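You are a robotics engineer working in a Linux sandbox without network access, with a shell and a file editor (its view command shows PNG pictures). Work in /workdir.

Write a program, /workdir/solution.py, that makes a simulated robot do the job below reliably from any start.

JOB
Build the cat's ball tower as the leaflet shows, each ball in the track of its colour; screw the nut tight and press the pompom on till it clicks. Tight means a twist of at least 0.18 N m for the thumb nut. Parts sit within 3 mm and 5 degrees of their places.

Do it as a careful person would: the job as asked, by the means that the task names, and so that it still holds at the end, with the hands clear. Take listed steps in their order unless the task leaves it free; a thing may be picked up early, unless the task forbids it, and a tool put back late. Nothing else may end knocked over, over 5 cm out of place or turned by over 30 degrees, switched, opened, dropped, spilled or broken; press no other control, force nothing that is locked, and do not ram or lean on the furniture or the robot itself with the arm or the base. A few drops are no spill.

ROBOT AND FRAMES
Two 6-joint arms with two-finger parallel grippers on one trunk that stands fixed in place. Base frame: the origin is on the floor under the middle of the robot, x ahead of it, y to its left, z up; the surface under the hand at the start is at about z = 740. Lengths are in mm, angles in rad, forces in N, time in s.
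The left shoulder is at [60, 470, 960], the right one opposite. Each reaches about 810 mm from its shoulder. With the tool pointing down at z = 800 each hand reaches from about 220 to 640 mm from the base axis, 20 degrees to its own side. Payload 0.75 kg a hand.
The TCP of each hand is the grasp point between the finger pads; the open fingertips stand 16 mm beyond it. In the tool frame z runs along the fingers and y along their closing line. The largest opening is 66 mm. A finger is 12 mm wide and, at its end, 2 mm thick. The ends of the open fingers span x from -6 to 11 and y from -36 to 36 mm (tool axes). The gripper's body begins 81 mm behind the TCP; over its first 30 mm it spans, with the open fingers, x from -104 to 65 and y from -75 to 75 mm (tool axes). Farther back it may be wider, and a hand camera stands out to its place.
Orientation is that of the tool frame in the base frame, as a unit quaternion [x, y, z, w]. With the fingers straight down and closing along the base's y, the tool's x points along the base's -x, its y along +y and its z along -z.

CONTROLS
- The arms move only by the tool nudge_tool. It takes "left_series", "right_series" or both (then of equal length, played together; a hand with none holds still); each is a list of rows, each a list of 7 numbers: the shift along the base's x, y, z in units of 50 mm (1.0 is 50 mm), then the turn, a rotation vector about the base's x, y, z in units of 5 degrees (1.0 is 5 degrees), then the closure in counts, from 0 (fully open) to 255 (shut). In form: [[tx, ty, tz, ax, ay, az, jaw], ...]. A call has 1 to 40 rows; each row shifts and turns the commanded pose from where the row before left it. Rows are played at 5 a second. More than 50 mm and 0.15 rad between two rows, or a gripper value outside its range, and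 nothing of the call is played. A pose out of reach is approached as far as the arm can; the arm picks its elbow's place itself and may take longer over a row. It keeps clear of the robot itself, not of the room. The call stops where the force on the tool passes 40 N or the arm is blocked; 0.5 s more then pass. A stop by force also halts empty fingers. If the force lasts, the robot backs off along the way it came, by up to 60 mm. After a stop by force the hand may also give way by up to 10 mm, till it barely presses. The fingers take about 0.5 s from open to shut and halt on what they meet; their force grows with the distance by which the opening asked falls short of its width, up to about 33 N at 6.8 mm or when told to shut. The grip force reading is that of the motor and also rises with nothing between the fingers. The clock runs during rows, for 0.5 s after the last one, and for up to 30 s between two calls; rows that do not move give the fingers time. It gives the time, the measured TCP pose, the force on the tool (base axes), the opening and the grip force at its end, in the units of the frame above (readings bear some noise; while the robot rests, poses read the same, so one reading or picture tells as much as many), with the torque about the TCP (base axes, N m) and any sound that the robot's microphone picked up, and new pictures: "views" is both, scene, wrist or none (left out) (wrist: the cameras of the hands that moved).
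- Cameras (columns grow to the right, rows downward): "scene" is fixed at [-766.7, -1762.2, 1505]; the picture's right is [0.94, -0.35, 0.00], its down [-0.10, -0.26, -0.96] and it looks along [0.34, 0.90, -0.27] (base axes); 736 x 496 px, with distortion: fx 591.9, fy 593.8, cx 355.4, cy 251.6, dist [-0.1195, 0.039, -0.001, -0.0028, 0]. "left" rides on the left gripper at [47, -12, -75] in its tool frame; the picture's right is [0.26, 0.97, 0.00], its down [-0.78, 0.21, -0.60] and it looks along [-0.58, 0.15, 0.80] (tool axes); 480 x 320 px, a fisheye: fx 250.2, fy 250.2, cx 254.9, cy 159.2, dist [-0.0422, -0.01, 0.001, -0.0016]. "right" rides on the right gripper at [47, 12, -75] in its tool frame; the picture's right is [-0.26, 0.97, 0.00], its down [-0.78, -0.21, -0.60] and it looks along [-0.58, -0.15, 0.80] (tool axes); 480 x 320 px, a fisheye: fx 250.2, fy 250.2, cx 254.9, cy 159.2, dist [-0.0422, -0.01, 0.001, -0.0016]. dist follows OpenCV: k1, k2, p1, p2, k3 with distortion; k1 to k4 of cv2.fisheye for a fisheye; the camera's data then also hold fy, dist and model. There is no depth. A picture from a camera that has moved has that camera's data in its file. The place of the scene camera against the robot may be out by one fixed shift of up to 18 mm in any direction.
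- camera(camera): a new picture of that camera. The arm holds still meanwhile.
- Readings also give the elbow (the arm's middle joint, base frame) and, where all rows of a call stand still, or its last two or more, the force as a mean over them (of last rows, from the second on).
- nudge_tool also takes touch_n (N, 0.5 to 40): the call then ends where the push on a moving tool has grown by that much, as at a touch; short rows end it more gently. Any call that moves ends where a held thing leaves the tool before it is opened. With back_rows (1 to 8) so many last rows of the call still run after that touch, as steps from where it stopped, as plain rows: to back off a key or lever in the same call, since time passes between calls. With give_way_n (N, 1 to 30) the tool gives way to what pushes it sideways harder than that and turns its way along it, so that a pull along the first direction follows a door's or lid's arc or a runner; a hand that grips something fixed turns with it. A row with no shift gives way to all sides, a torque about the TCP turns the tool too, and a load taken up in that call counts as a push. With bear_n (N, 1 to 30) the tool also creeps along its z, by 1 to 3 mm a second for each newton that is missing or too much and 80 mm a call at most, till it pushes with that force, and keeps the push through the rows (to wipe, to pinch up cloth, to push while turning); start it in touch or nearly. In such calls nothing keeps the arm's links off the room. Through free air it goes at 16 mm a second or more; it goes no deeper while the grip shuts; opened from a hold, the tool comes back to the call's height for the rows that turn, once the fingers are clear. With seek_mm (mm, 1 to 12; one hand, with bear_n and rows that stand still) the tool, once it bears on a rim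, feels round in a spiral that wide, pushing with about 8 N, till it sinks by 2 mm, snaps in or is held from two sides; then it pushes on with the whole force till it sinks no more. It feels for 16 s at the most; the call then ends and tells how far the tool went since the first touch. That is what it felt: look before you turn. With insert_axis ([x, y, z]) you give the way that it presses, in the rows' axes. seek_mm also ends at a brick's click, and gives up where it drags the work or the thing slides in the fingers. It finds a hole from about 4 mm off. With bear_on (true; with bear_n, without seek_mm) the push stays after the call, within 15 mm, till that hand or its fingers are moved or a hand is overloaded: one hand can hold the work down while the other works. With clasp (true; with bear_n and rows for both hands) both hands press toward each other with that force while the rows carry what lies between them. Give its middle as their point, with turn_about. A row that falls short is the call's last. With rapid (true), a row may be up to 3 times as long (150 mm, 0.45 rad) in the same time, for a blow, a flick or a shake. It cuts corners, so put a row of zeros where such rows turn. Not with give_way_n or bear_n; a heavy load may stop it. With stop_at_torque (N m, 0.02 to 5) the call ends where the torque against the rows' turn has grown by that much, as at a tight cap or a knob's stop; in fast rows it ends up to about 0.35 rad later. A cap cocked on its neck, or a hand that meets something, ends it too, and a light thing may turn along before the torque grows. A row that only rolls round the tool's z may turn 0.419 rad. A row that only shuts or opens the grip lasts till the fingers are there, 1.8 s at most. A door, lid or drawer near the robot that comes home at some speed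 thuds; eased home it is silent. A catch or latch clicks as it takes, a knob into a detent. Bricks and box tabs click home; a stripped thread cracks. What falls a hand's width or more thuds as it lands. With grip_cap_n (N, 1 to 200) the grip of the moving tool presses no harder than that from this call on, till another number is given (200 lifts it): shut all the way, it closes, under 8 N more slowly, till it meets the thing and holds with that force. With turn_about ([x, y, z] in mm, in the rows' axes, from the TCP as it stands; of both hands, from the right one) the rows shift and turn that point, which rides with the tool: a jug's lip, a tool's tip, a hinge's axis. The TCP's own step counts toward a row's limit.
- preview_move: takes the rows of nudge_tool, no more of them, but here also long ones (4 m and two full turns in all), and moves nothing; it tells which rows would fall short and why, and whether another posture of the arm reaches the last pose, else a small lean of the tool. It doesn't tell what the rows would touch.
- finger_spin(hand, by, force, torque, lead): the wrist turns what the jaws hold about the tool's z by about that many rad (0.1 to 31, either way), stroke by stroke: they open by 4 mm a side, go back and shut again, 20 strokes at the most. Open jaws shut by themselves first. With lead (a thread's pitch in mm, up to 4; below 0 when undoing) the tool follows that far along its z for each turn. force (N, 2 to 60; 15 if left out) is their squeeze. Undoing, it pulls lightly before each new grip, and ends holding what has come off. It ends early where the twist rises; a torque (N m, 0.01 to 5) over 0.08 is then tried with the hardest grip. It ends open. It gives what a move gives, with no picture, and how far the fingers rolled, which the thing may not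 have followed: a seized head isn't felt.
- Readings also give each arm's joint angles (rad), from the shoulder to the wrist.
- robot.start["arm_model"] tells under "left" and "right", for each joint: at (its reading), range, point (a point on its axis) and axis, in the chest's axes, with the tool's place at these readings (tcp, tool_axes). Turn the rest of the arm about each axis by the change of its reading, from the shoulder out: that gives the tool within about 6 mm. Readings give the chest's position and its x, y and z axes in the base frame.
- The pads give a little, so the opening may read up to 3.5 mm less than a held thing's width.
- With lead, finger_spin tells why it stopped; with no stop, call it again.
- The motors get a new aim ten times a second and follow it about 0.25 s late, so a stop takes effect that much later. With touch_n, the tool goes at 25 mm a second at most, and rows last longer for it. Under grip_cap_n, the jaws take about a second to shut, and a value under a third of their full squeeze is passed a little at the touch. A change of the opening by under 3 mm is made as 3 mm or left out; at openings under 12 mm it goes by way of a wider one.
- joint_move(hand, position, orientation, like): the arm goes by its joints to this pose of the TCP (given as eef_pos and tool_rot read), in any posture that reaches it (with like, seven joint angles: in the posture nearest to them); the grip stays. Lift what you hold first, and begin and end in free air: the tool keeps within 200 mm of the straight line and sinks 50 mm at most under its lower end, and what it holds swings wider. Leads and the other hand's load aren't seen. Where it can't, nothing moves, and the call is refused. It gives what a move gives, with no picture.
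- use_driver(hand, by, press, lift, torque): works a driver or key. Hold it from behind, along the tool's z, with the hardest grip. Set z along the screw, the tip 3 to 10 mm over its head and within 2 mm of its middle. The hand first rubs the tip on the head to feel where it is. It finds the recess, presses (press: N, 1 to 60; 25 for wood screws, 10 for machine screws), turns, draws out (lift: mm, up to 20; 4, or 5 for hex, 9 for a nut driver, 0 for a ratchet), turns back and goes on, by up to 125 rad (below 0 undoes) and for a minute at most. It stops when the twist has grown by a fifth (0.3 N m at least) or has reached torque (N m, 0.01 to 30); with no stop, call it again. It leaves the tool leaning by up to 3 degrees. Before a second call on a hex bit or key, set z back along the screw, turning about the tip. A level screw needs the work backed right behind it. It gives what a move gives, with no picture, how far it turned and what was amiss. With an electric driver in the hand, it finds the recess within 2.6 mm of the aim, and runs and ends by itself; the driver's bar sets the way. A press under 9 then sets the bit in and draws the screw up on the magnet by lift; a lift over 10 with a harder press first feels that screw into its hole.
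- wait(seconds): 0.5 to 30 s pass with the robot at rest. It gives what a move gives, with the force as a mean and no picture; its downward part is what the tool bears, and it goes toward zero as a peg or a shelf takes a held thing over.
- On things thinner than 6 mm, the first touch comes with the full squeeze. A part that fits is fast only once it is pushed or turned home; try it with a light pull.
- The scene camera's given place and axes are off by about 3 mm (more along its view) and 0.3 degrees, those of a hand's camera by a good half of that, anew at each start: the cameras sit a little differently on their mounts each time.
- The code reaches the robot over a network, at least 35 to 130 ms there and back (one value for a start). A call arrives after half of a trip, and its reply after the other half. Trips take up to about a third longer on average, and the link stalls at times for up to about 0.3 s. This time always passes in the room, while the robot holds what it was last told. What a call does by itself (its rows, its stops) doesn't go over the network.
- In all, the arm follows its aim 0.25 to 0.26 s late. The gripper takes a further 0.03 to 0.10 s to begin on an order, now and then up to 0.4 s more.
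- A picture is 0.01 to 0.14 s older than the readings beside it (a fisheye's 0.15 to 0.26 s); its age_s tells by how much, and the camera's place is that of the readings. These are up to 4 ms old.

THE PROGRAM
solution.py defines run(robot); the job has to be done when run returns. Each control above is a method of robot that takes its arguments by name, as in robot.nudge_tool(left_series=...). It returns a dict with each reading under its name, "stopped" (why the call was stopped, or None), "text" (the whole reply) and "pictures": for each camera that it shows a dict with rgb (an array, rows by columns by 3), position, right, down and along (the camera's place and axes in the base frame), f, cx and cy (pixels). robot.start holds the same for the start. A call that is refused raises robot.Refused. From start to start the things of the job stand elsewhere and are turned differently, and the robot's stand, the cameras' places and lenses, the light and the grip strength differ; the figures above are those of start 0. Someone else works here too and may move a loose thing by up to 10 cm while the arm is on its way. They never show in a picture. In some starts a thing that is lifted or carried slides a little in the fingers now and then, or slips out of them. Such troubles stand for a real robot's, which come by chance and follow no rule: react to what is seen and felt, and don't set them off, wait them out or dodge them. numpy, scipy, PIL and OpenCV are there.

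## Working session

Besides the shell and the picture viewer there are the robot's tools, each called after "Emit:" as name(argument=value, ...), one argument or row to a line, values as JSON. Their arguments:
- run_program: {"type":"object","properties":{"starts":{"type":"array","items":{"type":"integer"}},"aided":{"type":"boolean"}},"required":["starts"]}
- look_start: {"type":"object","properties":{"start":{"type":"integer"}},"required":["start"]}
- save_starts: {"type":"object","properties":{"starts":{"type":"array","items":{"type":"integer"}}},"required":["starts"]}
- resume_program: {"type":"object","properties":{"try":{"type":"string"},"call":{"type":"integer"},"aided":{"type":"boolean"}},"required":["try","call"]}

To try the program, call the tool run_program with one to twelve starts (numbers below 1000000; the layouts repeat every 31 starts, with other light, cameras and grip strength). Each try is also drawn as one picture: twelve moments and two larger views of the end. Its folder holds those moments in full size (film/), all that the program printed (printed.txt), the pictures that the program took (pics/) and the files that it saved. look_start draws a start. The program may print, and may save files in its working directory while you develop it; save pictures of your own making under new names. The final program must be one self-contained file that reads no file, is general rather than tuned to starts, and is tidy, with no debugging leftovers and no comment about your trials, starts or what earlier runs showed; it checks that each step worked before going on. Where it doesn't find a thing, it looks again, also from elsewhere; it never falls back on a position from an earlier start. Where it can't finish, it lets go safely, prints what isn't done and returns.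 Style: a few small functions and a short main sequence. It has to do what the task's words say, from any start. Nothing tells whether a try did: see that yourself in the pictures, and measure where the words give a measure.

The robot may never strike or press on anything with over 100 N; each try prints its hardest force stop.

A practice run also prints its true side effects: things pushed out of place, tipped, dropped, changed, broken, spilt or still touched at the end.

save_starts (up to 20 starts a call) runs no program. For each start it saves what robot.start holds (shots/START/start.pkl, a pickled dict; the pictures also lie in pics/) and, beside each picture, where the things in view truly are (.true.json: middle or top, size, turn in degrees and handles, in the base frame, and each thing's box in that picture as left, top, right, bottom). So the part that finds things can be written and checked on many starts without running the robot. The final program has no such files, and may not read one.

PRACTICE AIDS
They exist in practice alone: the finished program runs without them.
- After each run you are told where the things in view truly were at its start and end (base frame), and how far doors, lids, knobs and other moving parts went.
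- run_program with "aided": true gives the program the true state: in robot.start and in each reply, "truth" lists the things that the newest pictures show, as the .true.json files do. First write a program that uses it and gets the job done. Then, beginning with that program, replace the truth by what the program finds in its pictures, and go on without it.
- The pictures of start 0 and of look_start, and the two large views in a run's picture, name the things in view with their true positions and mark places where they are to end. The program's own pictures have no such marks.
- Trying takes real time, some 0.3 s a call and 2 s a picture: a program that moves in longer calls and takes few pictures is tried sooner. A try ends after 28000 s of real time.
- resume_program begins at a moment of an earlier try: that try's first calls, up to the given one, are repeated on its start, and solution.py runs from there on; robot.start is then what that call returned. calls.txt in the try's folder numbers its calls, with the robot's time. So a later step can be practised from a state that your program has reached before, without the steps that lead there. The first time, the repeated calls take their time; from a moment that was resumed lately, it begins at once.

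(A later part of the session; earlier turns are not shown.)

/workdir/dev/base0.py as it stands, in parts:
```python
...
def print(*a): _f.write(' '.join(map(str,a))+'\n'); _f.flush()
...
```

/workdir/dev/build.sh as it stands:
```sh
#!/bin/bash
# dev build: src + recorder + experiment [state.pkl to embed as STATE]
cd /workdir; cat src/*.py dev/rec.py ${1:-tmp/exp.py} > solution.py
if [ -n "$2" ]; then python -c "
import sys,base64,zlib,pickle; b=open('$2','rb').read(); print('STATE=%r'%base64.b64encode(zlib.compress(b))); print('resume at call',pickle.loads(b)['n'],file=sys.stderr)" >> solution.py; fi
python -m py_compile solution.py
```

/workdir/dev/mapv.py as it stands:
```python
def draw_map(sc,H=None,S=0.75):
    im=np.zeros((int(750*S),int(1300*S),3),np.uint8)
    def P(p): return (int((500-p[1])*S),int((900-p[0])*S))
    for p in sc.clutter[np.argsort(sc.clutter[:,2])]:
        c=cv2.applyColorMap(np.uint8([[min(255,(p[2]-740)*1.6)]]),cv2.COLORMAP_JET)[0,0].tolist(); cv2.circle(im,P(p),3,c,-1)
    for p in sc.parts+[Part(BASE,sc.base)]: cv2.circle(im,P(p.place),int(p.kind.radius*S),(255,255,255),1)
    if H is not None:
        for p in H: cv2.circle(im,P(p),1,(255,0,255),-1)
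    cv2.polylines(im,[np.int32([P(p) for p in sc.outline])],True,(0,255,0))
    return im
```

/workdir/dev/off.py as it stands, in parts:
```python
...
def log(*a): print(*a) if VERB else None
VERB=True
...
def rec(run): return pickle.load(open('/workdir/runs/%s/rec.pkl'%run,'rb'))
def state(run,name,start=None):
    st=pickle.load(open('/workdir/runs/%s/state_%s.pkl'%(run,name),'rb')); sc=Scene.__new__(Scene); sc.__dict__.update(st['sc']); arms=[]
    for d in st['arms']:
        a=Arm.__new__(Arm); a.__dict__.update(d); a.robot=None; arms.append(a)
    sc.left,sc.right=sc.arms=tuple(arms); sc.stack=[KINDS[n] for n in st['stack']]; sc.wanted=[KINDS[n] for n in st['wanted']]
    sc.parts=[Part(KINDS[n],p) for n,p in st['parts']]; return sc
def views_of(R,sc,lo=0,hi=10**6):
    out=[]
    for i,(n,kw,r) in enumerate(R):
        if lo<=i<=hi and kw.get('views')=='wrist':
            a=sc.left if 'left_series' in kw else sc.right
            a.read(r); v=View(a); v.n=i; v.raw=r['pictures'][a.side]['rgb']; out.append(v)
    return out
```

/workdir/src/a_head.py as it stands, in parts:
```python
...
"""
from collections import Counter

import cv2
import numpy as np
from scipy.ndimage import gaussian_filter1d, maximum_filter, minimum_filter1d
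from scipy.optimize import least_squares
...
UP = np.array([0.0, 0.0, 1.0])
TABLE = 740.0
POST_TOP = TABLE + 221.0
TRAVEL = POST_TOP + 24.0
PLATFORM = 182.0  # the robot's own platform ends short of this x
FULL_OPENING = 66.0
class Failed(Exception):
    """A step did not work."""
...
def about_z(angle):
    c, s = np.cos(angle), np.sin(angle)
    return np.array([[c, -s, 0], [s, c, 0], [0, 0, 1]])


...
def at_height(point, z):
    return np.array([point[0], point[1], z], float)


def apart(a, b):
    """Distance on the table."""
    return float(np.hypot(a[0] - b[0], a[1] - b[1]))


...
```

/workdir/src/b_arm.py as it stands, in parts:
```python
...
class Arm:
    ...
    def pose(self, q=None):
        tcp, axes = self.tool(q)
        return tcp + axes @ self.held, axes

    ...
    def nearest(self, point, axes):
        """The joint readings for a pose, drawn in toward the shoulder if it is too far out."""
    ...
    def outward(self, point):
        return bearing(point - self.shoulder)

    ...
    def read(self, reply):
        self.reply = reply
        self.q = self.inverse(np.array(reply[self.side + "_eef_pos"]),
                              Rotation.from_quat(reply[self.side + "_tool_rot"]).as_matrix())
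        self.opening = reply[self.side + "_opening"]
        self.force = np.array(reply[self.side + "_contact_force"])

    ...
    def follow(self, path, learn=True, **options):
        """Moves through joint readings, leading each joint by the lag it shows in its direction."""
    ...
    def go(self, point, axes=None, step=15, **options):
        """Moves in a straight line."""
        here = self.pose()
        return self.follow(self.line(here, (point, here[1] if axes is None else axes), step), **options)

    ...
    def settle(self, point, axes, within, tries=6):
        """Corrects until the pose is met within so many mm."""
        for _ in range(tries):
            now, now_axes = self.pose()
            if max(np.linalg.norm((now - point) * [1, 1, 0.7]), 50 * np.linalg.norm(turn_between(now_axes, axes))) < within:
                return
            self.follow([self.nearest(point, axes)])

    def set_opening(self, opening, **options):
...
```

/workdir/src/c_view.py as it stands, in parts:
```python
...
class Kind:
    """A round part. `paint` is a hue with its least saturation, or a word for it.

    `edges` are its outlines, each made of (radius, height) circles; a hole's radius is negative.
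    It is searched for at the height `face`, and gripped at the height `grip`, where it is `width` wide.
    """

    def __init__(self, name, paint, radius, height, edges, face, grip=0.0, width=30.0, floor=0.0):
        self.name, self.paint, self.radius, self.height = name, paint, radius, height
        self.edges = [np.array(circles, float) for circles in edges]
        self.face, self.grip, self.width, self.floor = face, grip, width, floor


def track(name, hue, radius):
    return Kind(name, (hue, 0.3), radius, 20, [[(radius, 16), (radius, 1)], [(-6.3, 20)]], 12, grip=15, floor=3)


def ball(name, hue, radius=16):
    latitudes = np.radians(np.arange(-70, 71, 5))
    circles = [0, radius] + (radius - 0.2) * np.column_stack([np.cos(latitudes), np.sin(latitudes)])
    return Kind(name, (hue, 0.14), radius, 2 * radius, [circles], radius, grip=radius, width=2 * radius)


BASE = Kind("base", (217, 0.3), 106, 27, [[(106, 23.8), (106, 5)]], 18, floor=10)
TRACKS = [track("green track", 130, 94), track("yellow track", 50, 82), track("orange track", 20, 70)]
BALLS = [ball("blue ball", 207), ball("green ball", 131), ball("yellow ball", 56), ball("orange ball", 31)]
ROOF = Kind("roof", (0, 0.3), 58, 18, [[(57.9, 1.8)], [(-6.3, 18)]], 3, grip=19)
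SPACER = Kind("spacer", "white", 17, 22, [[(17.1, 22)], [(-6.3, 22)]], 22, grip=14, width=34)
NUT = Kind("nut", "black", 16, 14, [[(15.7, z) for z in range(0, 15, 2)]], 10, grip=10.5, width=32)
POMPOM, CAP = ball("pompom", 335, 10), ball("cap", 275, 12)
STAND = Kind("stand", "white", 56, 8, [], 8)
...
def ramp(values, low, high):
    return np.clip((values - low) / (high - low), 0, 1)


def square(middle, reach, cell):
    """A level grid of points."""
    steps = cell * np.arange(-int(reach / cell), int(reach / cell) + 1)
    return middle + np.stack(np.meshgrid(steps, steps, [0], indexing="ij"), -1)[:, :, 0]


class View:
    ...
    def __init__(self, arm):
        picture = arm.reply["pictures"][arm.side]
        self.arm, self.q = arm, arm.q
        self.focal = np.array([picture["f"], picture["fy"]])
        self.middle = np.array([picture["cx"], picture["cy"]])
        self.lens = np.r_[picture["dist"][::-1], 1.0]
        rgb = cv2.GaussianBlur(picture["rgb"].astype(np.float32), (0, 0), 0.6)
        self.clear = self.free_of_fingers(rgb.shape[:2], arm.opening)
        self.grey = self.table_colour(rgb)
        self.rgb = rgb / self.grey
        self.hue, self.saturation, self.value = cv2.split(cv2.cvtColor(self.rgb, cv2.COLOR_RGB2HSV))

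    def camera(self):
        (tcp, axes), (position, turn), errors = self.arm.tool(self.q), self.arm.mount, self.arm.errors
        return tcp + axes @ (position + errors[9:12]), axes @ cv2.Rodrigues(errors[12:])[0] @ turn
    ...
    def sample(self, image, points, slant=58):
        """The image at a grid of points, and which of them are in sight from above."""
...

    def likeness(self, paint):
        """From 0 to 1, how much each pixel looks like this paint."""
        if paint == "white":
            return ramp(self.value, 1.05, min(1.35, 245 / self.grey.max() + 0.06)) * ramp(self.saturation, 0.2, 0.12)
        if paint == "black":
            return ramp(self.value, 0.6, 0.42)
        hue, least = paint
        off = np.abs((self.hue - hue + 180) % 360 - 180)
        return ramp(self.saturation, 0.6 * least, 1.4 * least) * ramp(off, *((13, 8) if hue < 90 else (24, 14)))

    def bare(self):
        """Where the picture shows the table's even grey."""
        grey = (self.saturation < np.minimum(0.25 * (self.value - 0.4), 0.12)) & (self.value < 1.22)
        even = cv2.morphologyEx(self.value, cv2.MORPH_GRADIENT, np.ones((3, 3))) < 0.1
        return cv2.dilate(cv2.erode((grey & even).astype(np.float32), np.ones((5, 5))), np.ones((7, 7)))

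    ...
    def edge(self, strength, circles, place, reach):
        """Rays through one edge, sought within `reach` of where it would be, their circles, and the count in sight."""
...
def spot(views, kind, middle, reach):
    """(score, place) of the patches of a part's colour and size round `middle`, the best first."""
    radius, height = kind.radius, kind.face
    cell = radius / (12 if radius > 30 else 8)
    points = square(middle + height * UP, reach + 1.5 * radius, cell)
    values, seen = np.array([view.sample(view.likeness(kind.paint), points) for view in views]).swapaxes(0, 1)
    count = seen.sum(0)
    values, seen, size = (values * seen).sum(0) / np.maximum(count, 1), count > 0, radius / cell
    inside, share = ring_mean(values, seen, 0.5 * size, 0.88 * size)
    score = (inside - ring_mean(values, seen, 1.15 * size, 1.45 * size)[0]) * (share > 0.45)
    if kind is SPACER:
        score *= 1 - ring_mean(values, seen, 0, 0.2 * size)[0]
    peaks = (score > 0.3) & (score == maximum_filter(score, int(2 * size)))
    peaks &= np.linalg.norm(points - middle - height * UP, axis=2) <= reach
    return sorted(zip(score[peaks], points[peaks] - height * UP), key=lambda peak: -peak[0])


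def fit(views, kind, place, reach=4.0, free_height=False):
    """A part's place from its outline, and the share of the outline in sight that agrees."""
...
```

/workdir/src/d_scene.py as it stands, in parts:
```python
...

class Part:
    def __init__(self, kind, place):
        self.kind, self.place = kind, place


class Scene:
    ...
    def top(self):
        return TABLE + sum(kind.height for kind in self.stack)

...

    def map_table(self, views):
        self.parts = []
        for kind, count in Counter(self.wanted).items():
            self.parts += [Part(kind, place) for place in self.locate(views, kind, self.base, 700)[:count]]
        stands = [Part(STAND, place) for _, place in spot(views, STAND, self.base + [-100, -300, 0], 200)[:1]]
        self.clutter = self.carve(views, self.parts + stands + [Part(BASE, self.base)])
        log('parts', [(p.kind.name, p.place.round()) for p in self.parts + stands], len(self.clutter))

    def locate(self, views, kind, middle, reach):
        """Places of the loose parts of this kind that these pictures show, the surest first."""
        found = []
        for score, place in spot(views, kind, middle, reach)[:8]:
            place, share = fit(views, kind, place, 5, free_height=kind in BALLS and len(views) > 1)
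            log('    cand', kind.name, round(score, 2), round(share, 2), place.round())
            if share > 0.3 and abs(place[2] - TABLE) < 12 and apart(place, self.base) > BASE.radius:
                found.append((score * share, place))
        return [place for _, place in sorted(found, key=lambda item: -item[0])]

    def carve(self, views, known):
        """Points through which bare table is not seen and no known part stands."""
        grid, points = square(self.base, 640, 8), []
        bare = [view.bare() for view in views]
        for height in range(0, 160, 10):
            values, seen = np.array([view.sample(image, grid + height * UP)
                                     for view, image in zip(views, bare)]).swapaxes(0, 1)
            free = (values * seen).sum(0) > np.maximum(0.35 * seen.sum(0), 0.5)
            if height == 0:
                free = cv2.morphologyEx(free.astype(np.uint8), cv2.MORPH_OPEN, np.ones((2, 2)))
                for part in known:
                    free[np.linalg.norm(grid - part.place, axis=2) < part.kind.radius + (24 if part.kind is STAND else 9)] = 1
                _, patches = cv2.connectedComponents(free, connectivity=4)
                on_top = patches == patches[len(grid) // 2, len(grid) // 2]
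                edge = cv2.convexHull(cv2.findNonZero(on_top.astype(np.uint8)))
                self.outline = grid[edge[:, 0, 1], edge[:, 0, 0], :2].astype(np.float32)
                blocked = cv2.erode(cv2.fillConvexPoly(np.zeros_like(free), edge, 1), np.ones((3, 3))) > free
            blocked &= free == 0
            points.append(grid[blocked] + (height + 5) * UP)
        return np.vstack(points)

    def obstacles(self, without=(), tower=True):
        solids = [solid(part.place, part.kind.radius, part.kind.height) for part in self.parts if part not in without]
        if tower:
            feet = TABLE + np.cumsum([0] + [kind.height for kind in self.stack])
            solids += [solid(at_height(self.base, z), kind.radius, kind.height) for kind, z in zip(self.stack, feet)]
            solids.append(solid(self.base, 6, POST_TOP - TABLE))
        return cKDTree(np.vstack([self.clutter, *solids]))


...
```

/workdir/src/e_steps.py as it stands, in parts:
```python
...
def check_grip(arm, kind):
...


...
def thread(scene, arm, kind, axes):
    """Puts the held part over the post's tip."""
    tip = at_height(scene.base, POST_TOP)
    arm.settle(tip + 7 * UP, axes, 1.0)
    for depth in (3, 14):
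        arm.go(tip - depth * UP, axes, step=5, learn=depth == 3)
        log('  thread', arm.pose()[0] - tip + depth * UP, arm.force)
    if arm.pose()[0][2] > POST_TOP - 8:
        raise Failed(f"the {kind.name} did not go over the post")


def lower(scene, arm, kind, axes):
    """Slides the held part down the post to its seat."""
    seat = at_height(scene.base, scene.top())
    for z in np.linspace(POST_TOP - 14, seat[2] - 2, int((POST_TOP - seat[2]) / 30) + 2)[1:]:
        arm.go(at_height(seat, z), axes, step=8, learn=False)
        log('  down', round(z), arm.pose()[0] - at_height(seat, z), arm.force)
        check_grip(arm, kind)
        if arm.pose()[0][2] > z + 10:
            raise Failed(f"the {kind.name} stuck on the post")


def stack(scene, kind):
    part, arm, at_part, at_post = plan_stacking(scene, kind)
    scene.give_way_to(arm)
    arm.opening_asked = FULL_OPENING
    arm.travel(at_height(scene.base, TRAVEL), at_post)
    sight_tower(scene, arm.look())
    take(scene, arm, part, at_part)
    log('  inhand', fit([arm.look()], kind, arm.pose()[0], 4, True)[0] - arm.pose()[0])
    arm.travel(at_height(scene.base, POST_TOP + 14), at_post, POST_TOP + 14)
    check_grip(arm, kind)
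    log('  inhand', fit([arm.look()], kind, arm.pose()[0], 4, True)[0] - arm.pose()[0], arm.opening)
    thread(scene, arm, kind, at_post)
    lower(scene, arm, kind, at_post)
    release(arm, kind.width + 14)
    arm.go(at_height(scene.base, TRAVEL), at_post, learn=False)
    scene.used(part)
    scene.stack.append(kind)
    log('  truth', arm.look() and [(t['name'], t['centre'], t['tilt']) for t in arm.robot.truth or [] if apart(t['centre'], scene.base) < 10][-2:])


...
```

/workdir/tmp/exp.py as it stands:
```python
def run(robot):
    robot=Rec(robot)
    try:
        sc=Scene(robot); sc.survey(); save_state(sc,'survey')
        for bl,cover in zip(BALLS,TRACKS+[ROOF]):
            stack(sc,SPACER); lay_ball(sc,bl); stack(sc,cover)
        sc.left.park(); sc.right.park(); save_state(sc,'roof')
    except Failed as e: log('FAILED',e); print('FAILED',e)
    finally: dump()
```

```bash
cd /workdir; cat >> dev/off.py <<'E'
def truths(R,lo=0,hi=10**6):
    T={}
    for i,(n,kw,r) in enumerate(R):
        if lo<=i<=hi:
            for t in r.get('truth') or []:
                if 'centre' in t: T.setdefault((t['name'],tuple(t['centre'][:2])),t)
    return list(T.values())
E
python - <<'E'
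exec(open('dev/off.py').read()); VERB=False
for run in ('010_start1','010_start3','010_start8'):
    sc=state(run,'survey'); R=rec(run); V=views_of(R,sc,0,44)[1:]; T=truths(R,0,44)
    off=sc.base-at_height([t for t in T if t['name']=='tower base'][0]['centre'],740)
    print(run,off)
    for t in T:
        if t['name'].endswith(' ball') or t['name'].endswith('track'):
            c=np.array(t['centre'])+off; px=[]
            for v in V:
                pts=square(c,10,2) if 'ball' in t['name'] else square(c+[0,40,-5],14,2)
                hsv=np.dstack([v.hue,v.saturation,v.value]); x,seen=v.sample(hsv,pts)
                px.append(x[seen])
            px=np.vstack(px); print('  %-13s'%t['name'],len(px),*[np.percentile(px[:,i],[5,25,50,75,95]) for i in range(3)])
E
```

```text
010_start1 [1.92 3.53 0.  ]
  blue ball     968 [210.97 214.2  215.84 216.75 275.02] [0.11 0.41 0.45 0.49 0.51] [0.92 1.48 1.62 1.74 1.86]
  green track   1460 [129.63 131.09 131.69 132.81 139.21] [0.14 0.43 0.51 0.54 0.55] [0.69 1.08 1.18 1.24 1.52]
  green ball    759 [111.04 121.83 124.2  126.46 128.48] [0.26 0.32 0.35 0.38 0.41] [1.11 1.41 1.62 1.74 1.84]
  yellow track  1941 [44.62 46.01 46.86 47.9  50.1 ] [0.64 0.74 0.77 0.79 0.85] [1.32 1.53 1.63 1.71 1.83]
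  yellow ball   655 [43.91 47.79 50.59 52.51 53.89] [0.21 0.35 0.43 0.51 0.59] [1.39 1.62 1.71 1.82 1.96]
  orange track  1864 [15.11 17.37 18.53 19.03 19.7 ] [0.57 0.75 0.8  0.83 0.87] [1.23 1.47 1.57 1.62 1.73]
  orange ball   848 [24.98 26.83 29.04 33.33 41.53] [0.27 0.4  0.47 0.53 0.61] [1.49 1.63 1.71 1.84 1.95]
010_start3 [-4.05  3.11  0.  ]
  blue ball     364 [194.14 204.94 210.85 215.64 217.35] [0.23 0.36 0.42 0.48 0.52] [1.15 1.5  1.6  1.77 1.79]
  green track   1428 [126.75 129.38 130.52 131.46 136.11] [0.1  0.43 0.51 0.52 0.54] [0.88 1.13 1.26 1.39 1.61]
  green ball    939 [121.33 124.93 127.72 132.55 155.98] [0.08 0.22 0.29 0.34 0.39] [1.32 1.46 1.56 1.68 1.8 ]
  yellow track  2025 [44.84 46.04 47.41 50.38 54.13] [0.6  0.67 0.74 0.78 0.82] [1.29 1.41 1.57 1.66 1.75]
  yellow ball   351 [ 31.19  46.11  49.09  51.54 199.81] [0.06 0.21 0.3  0.41 0.55] [1.47 1.55 1.65 1.72 1.75]
  orange track  2132 [16.16 17.38 18.14 18.66 19.34] [0.67 0.76 0.79 0.81 0.87] [1.17 1.36 1.45 1.55 1.64]
  orange ball   478 [24.2  29.71 34.45 40.09 45.05] [0.09 0.18 0.31 0.43 0.52] [1.4  1.41 1.55 1.68 1.81]
010_start8 [-5.94 -0.09  0.  ]
  blue ball     726 [209.29 213.07 215.47 216.3  217.34] [0.36 0.43 0.47 0.5  0.52] [1.45 1.64 1.75 1.81 1.9 ]
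  green track   1419 [125.18 128.76 129.93 130.89 134.4 ] [0.13 0.44 0.51 0.55 0.56] [0.85 1.06 1.17 1.24 1.63]
  green ball    968 [116.11 121.77 125.7  127.87 129.78] [0.28 0.34 0.36 0.38 0.41] [1.22 1.46 1.62 1.76 1.9 ]
  yellow track  2046 [44.69 45.7  46.48 47.22 48.37] [0.69 0.76 0.78 0.8  0.85] [1.32 1.51 1.61 1.68 1.84]
  yellow ball   535 [46.68 50.25 52.57 55.91 57.49] [0.14 0.24 0.35 0.48 0.57] [1.55 1.67 1.75 1.81 1.84]
  orange track  2062 [16.1  17.45 18.05 18.54 19.14] [0.66 0.79 0.81 0.83 0.88] [1.23 1.45 1.56 1.62 1.68]
  orange ball   1021 [24.66 27.21 29.76 32.75 38.2 ] [0.3  0.4  0.46 0.53 0.61] [1.53 1.7  1.76 1.83 1.97]
```

```bash
cd /workdir; cat > dev/sub.py <<'E'
def sub(f,a,b):
    s=open(f).read(); assert s.count(a)==1,(f,a,s.count(a)); open(f,'w').write(s.replace(a,b))
E
python - <<'E'
exec(open('dev/sub.py').read())
sub('src/c_view.py','''`paint` is a hue with its least saturation, or a word for it.''','''`paint` is a word, or a hue with its range of saturation and its least brightness.''')
sub('src/c_view.py','''Kind(name, (hue, 0.3), radius, 20,''','''Kind(name, (hue, 0.3, 2, 0), radius, 20,''')
sub('src/c_view.py','''def ball(name, hue, radius=16):''','''def ball(name, paint, radius=16):''')
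sub('src/c_view.py','''Kind(name, (hue, 0.14), radius,''','''Kind(name, paint, radius,''')
sub('src/c_view.py','''Kind("base", (217, 0.3),''','''Kind("base", (217, 0.3, 2, 0),''')
sub('src/c_view.py','''Kind("roof", (0, 0.3),''','''Kind("roof", (0, 0.3, 2, 0),''')
sub('src/c_view.py','''BALLS = [ball("blue ball", 207), ball("green ball", 131), ball("yellow ball", 56), ball("orange ball", 31)]''',
'''BALLS = [ball(colour + " ball", (hue, 0.14, 0.66, 1.1))
         for colour, hue in (("blue", 210), ("green", 128), ("yellow", 54), ("orange", 31))]''')
sub('src/c_view.py','''ball("pompom", 335, 10), ball("cap", 275, 12)''','''ball("pompom", (335, 0.14, 2, 0), 10), ball("cap", (275, 0.14, 2, 0), 12)''')
sub('src/c_view.py','''        hue, least = paint
''','''        hue, least, most, bright = paint
''')
sub('src/c_view.py','''        return ramp(self.saturation, 0.6 * least, 1.4 * least) * ramp(off, *((13, 8) if hue < 90 else (24, 14)))''',
'''        return (ramp(off, *((13, 8) if hue < 90 else (24, 14))) * ramp(self.value, bright - 0.12, bright + 0.12)
                * ramp(self.saturation, 0.6 * least, 1.4 * least) * ramp(self.saturation, most + 0.06, most - 0.06))''')
sub('src/d_scene.py','''np.ones((3, 3))) > free''','''np.ones((7, 7))) > free''')
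E
python - <<'E'
exec(open('dev/off.py').read())
for run in ('010_start1','010_start3','010_start8'):
    sc=state(run,'survey'); R=rec(run); V=views_of(R,sc,0,44)[1:]; T=truths(R,0,44); print(run)
    for k in BALLS+[NUT,CAP,POMPOM,SPACER]: sc.locate(V,k,sc.base,700)
E
```

```text
010_start1
    cand blue ball 0.79 0.96 [ 490. -181.  740.]
    cand green ball 0.89 0.99 [ 482. -433.  740.]
    cand green ball 0.51 0.32 [501. 267. 747.]
    cand green ball 0.4 0.47 [ 380. -534.  753.]
    cand green ball 0.38 0.54 [ 330. -532.  747.]
    cand green ball 0.32 0.16 [499. 287. 744.]
    cand yellow ball 0.78 0.89 [ 433. -456.  741.]
    cand orange ball 0.73 0.98 [ 398. -453.  741.]
    cand orange ball 0.52 0.0 [331. 401. 738.]
    cand orange ball 0.5 0.0 [640. 564. 740.]
    cand orange ball 0.47 0.38 [ 458. -556.  953.]
    cand orange ball 0.46 0.27 [ 347. -700.  743.]
    cand orange ball 0.42 0.56 [ 827. -563.  802.]
    cand orange ball 0.4 0.22 [748. 443. 739.]
    cand orange ball 0.4 0.0 [824. 322. 740.]
    cand nut 0.93 0.68 [861. 308. 740.]
    cand nut 0.89 0.99 [ 580. -455.  740.]
    cand nut 0.49 0.0 [528. 592. 740.]
    cand nut 0.44 0.0 [217. 416. 740.]
    cand nut 0.43 0.0 [433. 519. 740.]
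    cand nut 0.43 0.26 [ 981. -219.  740.]
    cand nut 0.41 0.0 [442. 606. 740.]
    cand nut 0.4 0.0 [-70. 330. 740.]
    cand cap 0.46 0.78 [ 655. -331.  740.]
    cand cap 0.33 0.31 [ 345. -596.  740.]
    cand pompom 0.46 0.78 [ 690. -289.  740.]
    cand spacer 0.98 0.99 [367. 291. 740.]
    cand spacer 0.92 0.97 [315. 358. 740.]
    cand spacer 0.91 0.99 [339. -21. 740.]
    cand spacer 0.86 0.92 [468. 131. 740.]
    cand spacer 0.34 0.38 [ 364. -601.  740.]
    cand spacer 0.33 0.3 [954.  -5. 740.]
010_start3
    cand blue ball 0.81 0.97 [ 668. -502.  742.]
    cand green ball 0.75 1.0 [ 326. -424.  745.]
    cand green ball 0.46 0.46 [ 371. -586.  752.]
    cand green ball 0.44 0.49 [ 320. -581.  749.]
    cand green ball 0.32 0.27 [487. 229. 746.]
    cand green ball 0.31 0.12 [496. 246. 749.]
    cand green ball 0.31 0.13 [459. 192. 735.]
    cand yellow ball 0.77 0.83 [ 589. -489.  741.]
    cand yellow ball 0.69 0.0 [782. 506. 740.]
    cand yellow ball 0.58 0.0 [674. 502. 740.]
    cand yellow ball 0.51 0.1 [ 523. -356.  750.]
    cand yellow ball 0.4 0.0 [744. 506. 740.]
    cand yellow ball 0.38 0.0 [678. 534. 740.]
    cand yellow ball 0.31 0.0 [718. 524. 740.]
    cand orange ball 0.55 0.51 [ 431. -654.  749.]
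    cand orange ball 0.54 0.0 [634. 493. 773.]
    cand orange ball 0.5 0.0 [636. 498. 740.]
    cand orange ball 0.49 0.39 [ 338. -754.  740.]
    cand orange ball 0.48 0.0 [776. 538. 740.]
    cand orange ball 0.47 0.23 [750. 390. 744.]
    cand orange ball 0.47 0.0 [672. 570. 740.]
    cand orange ball 0.46 0.0 [750. 538. 740.]
    cand nut 0.9 0.49 [858. 252. 740.]
    cand nut 0.71 0.0 [ 554. -728.  740.]
    cand nut 0.69 0.98 [ 508. -239.  740.]
    cand nut 0.47 0.0 [428. 487. 740.]
    cand nut 0.45 0.0 [430. 471. 740.]
    cand nut 0.44 0.2 [ 986. -273.  740.]
    cand nut 0.41 0.0 [146. 410. 740.]
    cand nut 0.39 0.31 [ 974. -177.  740.]
    cand cap 0.58 0.87 [ 528. -525.  740.]
    cand cap 0.49 0.33 [ 340. -647.  740.]
    cand pompom 0.47 0.93 [ 472. -520.  740.]
    cand spacer 0.92 0.99 [512.  71. 740.]
    cand spacer 0.92 0.92 [575.  73. 740.]
    cand spacer 0.86 0.97 [344. 304. 740.]
    cand spacer 0.85 0.95 [330. 191. 740.]
    cand spacer 0.41 0.0 [ 786. -703.  740.]
    cand spacer 0.37 0.54 [ 355. -654.  740.]
    cand spacer 0.37 0.3 [835. 286. 740.]
010_start8
    cand blue ball 0.85 0.92 [ 346. -492.  741.]
    cand blue ball 0.72 0.47 [1009. -403.  746.]
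    cand green ball 0.84 0.98 [ 513. -232.  740.]
    cand green ball 0.51 0.34 [496. 214. 747.]
    cand green ball 0.5 0.4 [ 364. -589.  750.]
    cand green ball 0.48 0.6 [ 318. -579.  752.]
    cand green ball 0.32 0.16 [463. 181. 737.]
    cand yellow ball 0.87 0.95 [ 542. -485.  741.]
    cand yellow ball 0.38 0.16 [ 519. -356.  745.]
    cand orange ball 0.62 0.97 [ 359. -433.  744.]
    cand orange ball 0.6 0.0 [534. 496. 740.]
    cand orange ball 0.53 0.38 [ 493. -747.  741.]
    cand orange ball 0.52 0.0 [636. 488. 740.]
    cand orange ball 0.42 0.0 [688. 362. 740.]
    cand orange ball 0.4 0.36 [ 571. -556.  942.]
    cand orange ball 0.39 0.43 [ 426. -619.  755.]
    cand orange ball 0.38 0.0 [726. 392. 738.]
    cand nut 0.95 0.55 [856. 249. 740.]
    cand nut 0.78 0.87 [ 759. -369.  740.]
    cand nut 0.6 0.5 [ 559. -558.  740.]
    cand nut 0.59 0.38 [ 982. -176.  740.]
    cand nut 0.51 0.0 [431. 499. 740.]
    cand nut 0.48 0.47 [ 985. -116.  740.]
    cand nut 0.42 0.0 [-196. -212.  740.]
    cand nut 0.39 0.33 [ 986. -265.  740.]
    cand cap 0.53 0.89 [ 467. -485.  740.]
    cand cap 0.48 0.33 [ 326. -652.  740.]
    cand pompom 0.51 0.0 [ 18. 410. 740.]
    cand pompom 0.43 0.97 [ 433. -440.  740.]
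    cand pompom 0.37 0.0 [ 31. 387. 740.]
    cand spacer 0.94 0.99 [353. 237. 740.]
    cand spacer 0.94 0.97 [357. 318. 740.]
    cand spacer 0.9 0.98 [317. -48. 740.]
    cand spacer 0.85 0.91 [293. 232. 740.]
    cand spacer 0.36 0.45 [ 351. -652.  740.]
```

```bash
cd /workdir; python - <<'E'
exec(open('dev/off.py').read())
run='010_start3'
sc=state(run,'survey'); R=rec(run); V=views_of(R,sc,0,44)[1:]; T=truths(R,0,44)
c=np.array([t for t in T if t['name']=='orange ball'][0]['centre'])+[-4,3,0]; print(c)
print(spot(V,BALLS[3],at_height(c,740),30), fit(V,BALLS[3],at_height(c,740),5,True))
ims=[]
for v in V:
    pts=square(c,50,0.5); x,seen=v.sample(v.raw,pts); l,_=v.sample(v.likeness(BALLS[3].paint),pts)
    if seen.mean()>0.05: ims.append(np.vstack([x*(0.4+0.6*seen[...,None]),np.dstack([l*255]*3)]))
cv2.imwrite('tmp/v.png',np.hstack(ims)[...,::-1])
E
```

```text
[ 296. -507.  756.]
[(np.float32(0.44744226), array([ 298., -505.,  740.]))] (array([ 296.94, -507.84,  741.17]), np.float64(0.9157303370786517))[ WARN:0@0.543] global loadsave.cpp:1063 imwrite_ Unsupported depth image for selected encoder is fallbacked to CV_8U.
```

View /workdir/tmp/v.png

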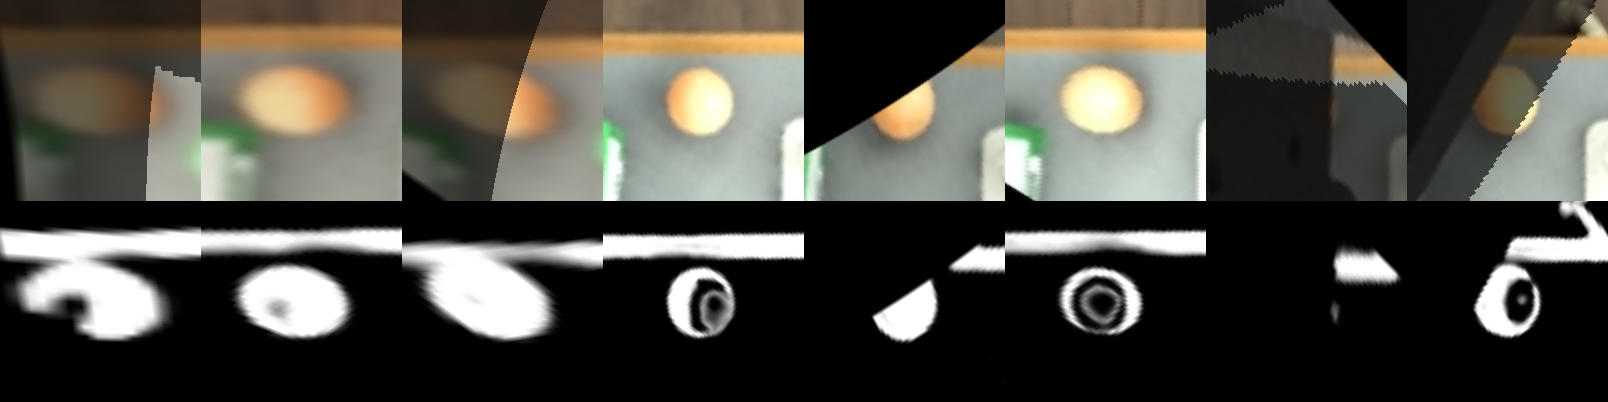

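```bash
cd /workdir; python - <<'E'
exec(open('dev/sub.py').read())
sub('src/a_head.py','import gaussian_filter1d,','import distance_transform_edt, gaussian_filter1d,')
sub('src/c_view.py','''        self.hue, self.saturation, self.value = cv2.split(cv2.cvtColor(self.rgb, cv2.COLOR_RGB2HSV))
''','''        hue, self.saturation, self.value = cv2.split(cv2.cvtColor(self.rgb, cv2.COLOR_RGB2HSV))
        # A burnt-out pixel takes the hue of the nearest sound one.
        self.hue = hue[tuple(distance_transform_edt(rgb.max(2) > 249, return_distances=False, return_indices=True))]
''')
s=open('src/d_scene.py').read()
a=s.index('    def map_table(self'); b=s.index('    def obstacles(self')
s=s[:a]+'''    def map_table(self, views):
        """Finds the loose parts. Clutter is whatever else hides the bare table."""
        grid = square(self.base, 640, 8)
        layers = [(grid + z * UP, seen_through(views, grid + z * UP)) for z in range(0, 160, 10)]
        free = cv2.morphologyEx(layers[0][1].astype(np.uint8), cv2.MORPH_OPEN, np.ones((2, 2)))
        patches = cv2.connectedComponents(cv2.dilate(free, np.ones((2, 2))), connectivity=4)[1]
        largest = np.argmax(np.bincount(patches[free > 0]))
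        self.outline = cv2.convexHull(grid[(patches == largest) & (free > 0), :2].astype(np.float32))
        self.parts = [Part(kind, place) for kind, count in Counter(self.wanted).items()
                      for place in self.locate(views, kind, self.base, 700)[:count]]
        stands = [Part(STAND, place) for _, place in spot(views, STAND, self.base + [-100, -300, 0], 200)[:1]]
        blocked = (free == 0) & (np.apply_along_axis(self.inland, 2, grid) > 20)
        for part in self.parts + stands + [Part(BASE, self.base)]:
            blocked &= np.linalg.norm(grid - part.place, axis=2) > part.kind.radius + (24 if part.kind is STAND else 12)
        clutter = []
        for points, free in layers:
            blocked &= ~free
            clutter.append(points[blocked] + 5 * UP)
        self.clutter = np.vstack(clutter)
        log('parts', [(p.kind.name, p.place.round()) for p in self.parts + stands], len(self.clutter))

    def inland(self, point):
        """How far a point lies within the table's edge."""
        return cv2.pointPolygonTest(self.outline, (float(point[0]), float(point[1])), True)

    def locate(self, views, kind, middle, reach):
        """Places of the loose parts of this kind that these pictures show, the surest first."""
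        found = []
        for score, place in [peak for peak in spot(views, kind, middle, reach) if self.inland(peak[1]) > -10][:8]:
            place, share = fit(views, kind, place, 5, free_height=kind in BALLS and len(views) > 1)
            log('    cand', kind.name, round(score, 2), round(share, 2), place.round())
            if share > 0.3 and abs(place[2] - TABLE) < 12 and apart(place, self.base) > BASE.radius:
                found.append((score * share, place))
        return [place for _, place in sorted(found, key=lambda item: -item[0])]

'''+s[b:]
s=s.replace('''class Part:
''','''def seen_through(views, points):
    """Behind which of these points the pictures show bare table."""
    bare, seen = np.array([view.sample(view.bare, points) for view in views]).swapaxes(0, 1)
    return (bare * seen).sum(0) > np.maximum(0.35 * seen.sum(0), 0.5)


class Part:
''')
open('src/d_scene.py','w').write(s)
sub('src/c_view.py','''    def bare(self):''','''    @cached_property
    def bare(self):''')
sub('src/a_head.py','from collections import Counter\n','from collections import Counter\nfrom functools import cached_property\n')
s=open('src/e_steps.py').read()
a=s.index('def lower('); b=s.index('def stack(')
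s=s[:a]+'''def pass_shoulder(scene, arm, kind, axes):
    """Slides the held part from the thread on to the thick post.

    A blocked arm pushes outward, so the part is aimed a little inward, where that frees it.
    """
    below = max(SHOULDER - 14, scene.top() + 1)
    for inward, aside in ((0.8, 0), (1.8, 0), (1.2, 1.5), (1.2, -1.5), (-1, 0)):
        axis = scene.base - about_z(np.radians(arm.outward(scene.base))) @ [inward, aside, 0]
        arm.go(at_height(axis, SHOULDER + 16), axes, step=5)
        arm.go(at_height(axis, SHOULDER + 8), axes, step=5)
        log('  above', arm.pose()[0] - at_height(scene.base, SHOULDER + 8), arm.force)
        arm.go(at_height(axis, below), axes, step=5, learn=False)
        log('  shoulder', inward, aside, arm.pose()[0] - at_height(scene.base, below), arm.force)
        if arm.pose()[0][2] < SHOULDER - 5:
            return
    raise Failed(f"the {kind.name} stuck on the post")


def lower(scene, arm, kind, axes):
    """Slides the held part down the post to its seat."""
    for _ in range(12):
        left = arm.pose()[0][2] - scene.top()
        if left < 2:
            return
        z = scene.top() + (max(left - 30, 6) if left > 12 else -1)
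        arm.go(at_height(scene.base, z), axes, step=8, learn=left > 12)
        log('  down', round(z), arm.pose()[0] - at_height(scene.base, z), arm.force)
        check_grip(arm, kind)
        if arm.pose()[0][2] > z + 12:
            break
    if arm.pose()[0][2] > scene.top() + 5:
        raise Failed(f"the {kind.name} stuck on the post")


'''+s[b:]
s=s.replace('''    lower(scene, arm, kind, at_post)
''','''    pass_shoulder(scene, arm, kind, at_post)
    lower(scene, arm, kind, at_post)
''').replace('''    for depth in (3, 14):
        arm.go(tip - depth * UP, axes, step=5, learn=depth == 3)
        log('  thread', arm.pose()[0] - tip + depth * UP, arm.force)
    if arm.pose()[0][2] > POST_TOP - 8:''','''    for depth in (0, 12):
        arm.go(tip - depth * UP, axes, step=5, learn=depth == 0)
        log('  thread', arm.pose()[0] - tip + depth * UP, arm.force)
    if arm.pose()[0][2] > POST_TOP - 5:''')
open('src/e_steps.py','w').write(s)
sub('src/a_head.py','POST_TOP = TABLE + 221.0\n','POST_TOP = TABLE + 221.0\nSHOULDER = TABLE + 186.0  # where the post narrows to its thread\n')
sub('src/b_arm.py','''            self.follow([self.nearest(point, axes)])
''','''            if not self.follow([self.nearest(point, axes)]) or np.linalg.norm(self.force) > 14:
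                raise Failed(f"the {self.side} hand met something")
''')
E
python - <<'E'
exec(open('dev/off.py').read()); exec(open('dev/mapv.py').read()); import time
L=[]; log=lambda *a: L.append(a)
ims=[]
for s in (3,1,8):
    sc=state('010_start%d'%s,'survey'); R=rec('010_start%d'%s)
    V=views_of(R,sc,0,44)[1:]; L.clear(); t=time.time()
    sc.map_table(V); ims.append(draw_map(sc,S=0.5)); print(time.time()-t,[(l[1],float(l[2]*l[3]).__round__(2)) for l in L[:-1] if l[2]*l[3]>0.15 and abs(l[4][2]-740)<12])
cv2.imwrite('tmp/v.png',np.hstack(ims))
E
```

```text
Traceback (most recent call last):
  File "<stdin>", line 7, in <module>
  File "<string>", line 9, in draw_map
  File "<string>", line 3, in P
IndexError: index 1 is out of bounds for axis 0 with size 1
```

View /workdir/tmp/v.png

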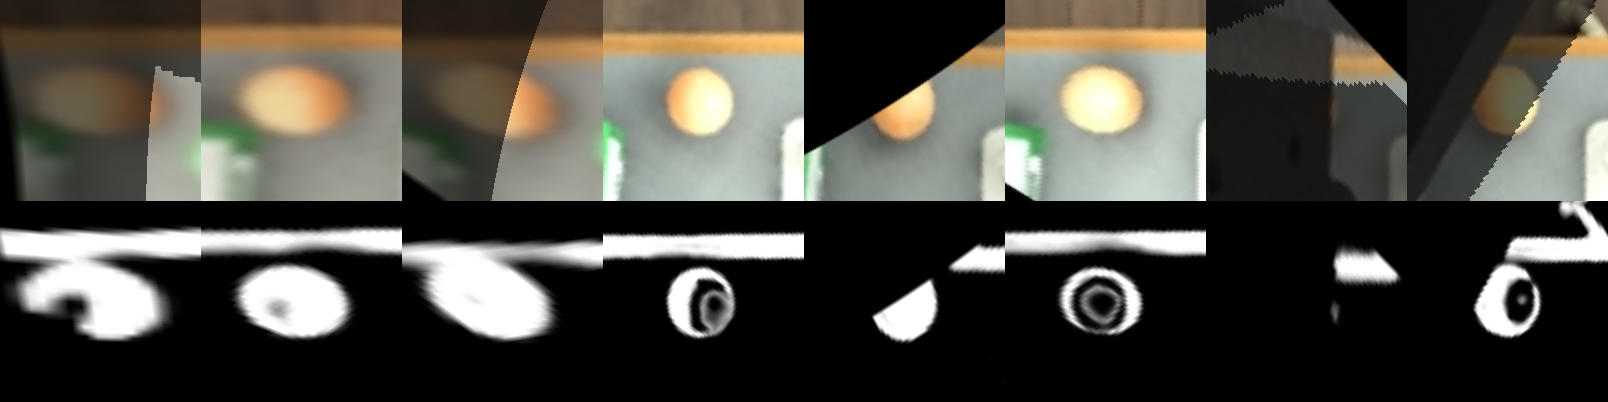

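```bash
cd /workdir; sed -i 's/for p in sc.outline\]/for p in sc.outline.reshape(-1,2)]/' dev/mapv.py; python - <<'E'
exec(open('dev/off.py').read()); exec(open('dev/mapv.py').read()); import time
L=[]; log=lambda *a: L.append(a)
ims=[]
for s in (3,1,8):
    sc=state('010_start%d'%s,'survey'); R=rec('010_start%d'%s)
    V=views_of(R,sc,0,44)[1:]; L.clear(); t=time.time()
    sc.map_table(V); ims.append(draw_map(sc,S=0.5)); print(time.time()-t,[(l[1],float(l[2]*l[3]).__round__(2)) for l in L[:-1] if l[2]*l[3]>0.15 and abs(l[4][2]-740)<12])
cv2.imwrite('tmp/v.png',np.hstack(ims))
E
```

```text
105.20602130889893 [('green track', 0.75), ('yellow track', 0.87), ('orange track', 0.95), ('roof', 0.96), ('blue ball', 0.81), ('green ball', 0.73), ('green ball', 0.22), ('yellow ball', 0.66), ('orange ball', 0.6), ('orange ball', 0.28), ('orange ball', 0.17), ('nut', 0.44), ('nut', 0.68), ('cap', 0.5), ('cap', 0.16), ('pompom', 0.42), ('spacer', 0.91), ('spacer', 0.85), ('spacer', 0.83), ('spacer', 0.81), ('spacer', 0.2)]
124.32812571525574 [('green track', 0.73), ('yellow track', 0.98), ('orange track', 0.96), ('roof', 0.94), ('blue ball', 0.76), ('green ball', 0.88), ('green ball', 0.16), ('green ball', 0.21), ('yellow ball', 0.69), ('orange ball', 0.72), ('nut', 0.63), ('nut', 0.88), ('cap', 0.36), ('pompom', 0.36), ('spacer', 0.97), ('spacer', 0.89), ('spacer', 0.9), ('spacer', 0.79)]
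117.27787137031555 [('green track', 0.73), ('yellow track', 0.96), ('orange track', 0.95), ('roof', 0.97), ('blue ball', 0.78), ('blue ball', 0.34), ('green ball', 0.82), ('green ball', 0.17), ('green ball', 0.2), ('yellow ball', 0.83), ('orange ball', 0.6), ('orange ball', 0.19), ('nut', 0.52), ('nut', 0.68), ('nut', 0.3), ('nut', 0.22), ('nut', 0.23), ('cap', 0.47), ('cap', 0.16), ('pompom', 0.42), ('spacer', 0.93), ('spacer', 0.91), ('spacer', 0.88), ('spacer', 0.77), ('spacer', 0.16)]
```

View /workdir/tmp/v.png

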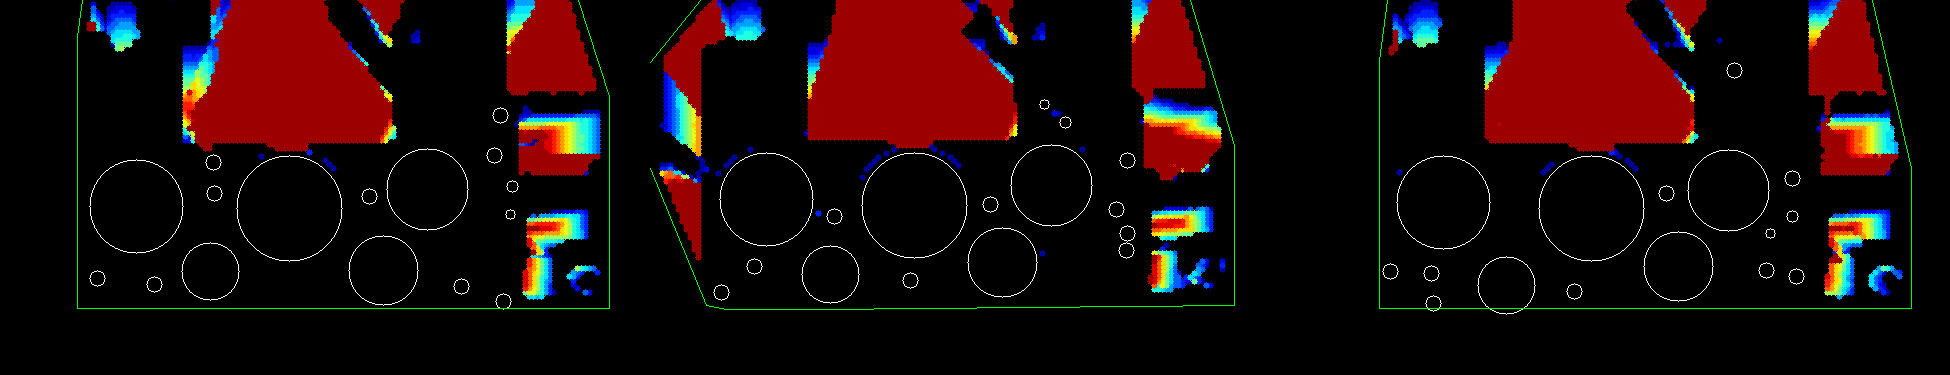

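```bash
cd /workdir; uptime; python - <<'E'
exec(open('dev/off.py').read()); import time,cProfile,pstats; VERB=False
s=3
sc=state('010_start%d'%s,'survey'); R=rec('010_start%d'%s)
V=views_of(R,sc,0,44)[1:]
pr=cProfile.Profile(); pr.enable(); sc.map_table(V); pr.disable(); pstats.Stats(pr).sort_stats('tottime').print_stats(8)
E
```

```text
 01:26:35 up  3:15,  0 users,  load average: 0.82, 0.90, 0.64
         4847430 function calls (4846062 primitive calls) in 21.026 seconds

   Ordered by: internal time
   List reduced from 295 to 8 due to restriction <8>

   ncalls  tottime  percall  cumtime  percall filename:lineno(function)
     2832    4.624    0.002    5.057    0.002 /workdir/src/c_view.py:78(through_lens)
   238404    3.418    0.000    3.418    0.000 {method 'reduce' of 'numpy.ufunc' objects}
    70688    1.076    0.000    5.176    0.000 /workdir/src/c_view.py:163(gaps)
     2832    1.050    0.000    6.278    0.002 /workdir/src/c_view.py:83(pixels)
     2832    0.910    0.000   10.663    0.004 /workdir/src/c_view.py:105(sample)
    78720    0.886    0.000    2.800    0.000 /workdir/src/b_arm.py:39(forward)
   719657    0.811    0.000    0.813    0.000 {built-in method numpy.array}
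```

```bash
cd /workdir; python - <<'E'
exec(open('dev/sub.py').read())
sub('src/c_view.py','cell = radius / (12 if radius > 30 else 8)','cell = radius / (12 if radius > 30 else 8 if reach < 200 else 5)')
sub('src/d_scene.py','self.inland(peak[1]) > -10][:8]','self.inland(peak[1]) > -45][:10]')
E
python - <<'E'
exec(open('dev/off.py').read()); import time
L=[]; log=lambda *a: L.append(a)
for s in (3,8):
    sc=state('010_start%d'%s,'survey'); R=rec('010_start%d'%s)
    V=views_of(R,sc,0,44)[1:]; L.clear(); t=time.time()
    sc.map_table(V); print(time.time()-t,[(l[1],float(l[2]*l[3]).__round__(2)) for l in L[:-1] if l[2]*l[3]>0.15 and abs(l[4][2]-740)<12])
E
dev/build.sh
```

```text
13.240012645721436 [('green track', 0.75), ('yellow track', 0.87), ('orange track', 0.95), ('roof', 0.96), ('blue ball', 0.79), ('green ball', 0.72), ('green ball', 0.21), ('yellow ball', 0.67), ('orange ball', 0.59), ('orange ball', 0.24), ('orange ball', 0.21), ('orange ball', 0.16), ('nut', 0.44), ('nut', 0.68), ('cap', 0.49), ('cap', 0.16), ('pompom', 0.41), ('spacer', 0.86), ('spacer', 0.88), ('spacer', 0.84), ('spacer', 0.81), ('spacer', 0.21)]
14.652204036712646 [('green track', 0.73), ('yellow track', 0.96), ('orange track', 0.95), ('roof', 0.97), ('blue ball', 0.77), ('blue ball', 0.31), ('green ball', 0.82), ('green ball', 0.17), ('green ball', 0.24), ('yellow ball', 0.81), ('orange ball', 0.61), ('orange ball', 0.23), ('orange ball', 0.2), ('nut', 0.49), ('nut', 0.68), ('nut', 0.28), ('nut', 0.2), ('nut', 0.22), ('cap', 0.47), ('cap', 0.16), ('pompom', 0.42), ('spacer', 0.92), ('spacer', 0.94), ('spacer', 0.87), ('spacer', 0.76), ('spacer', 0.17)]
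```

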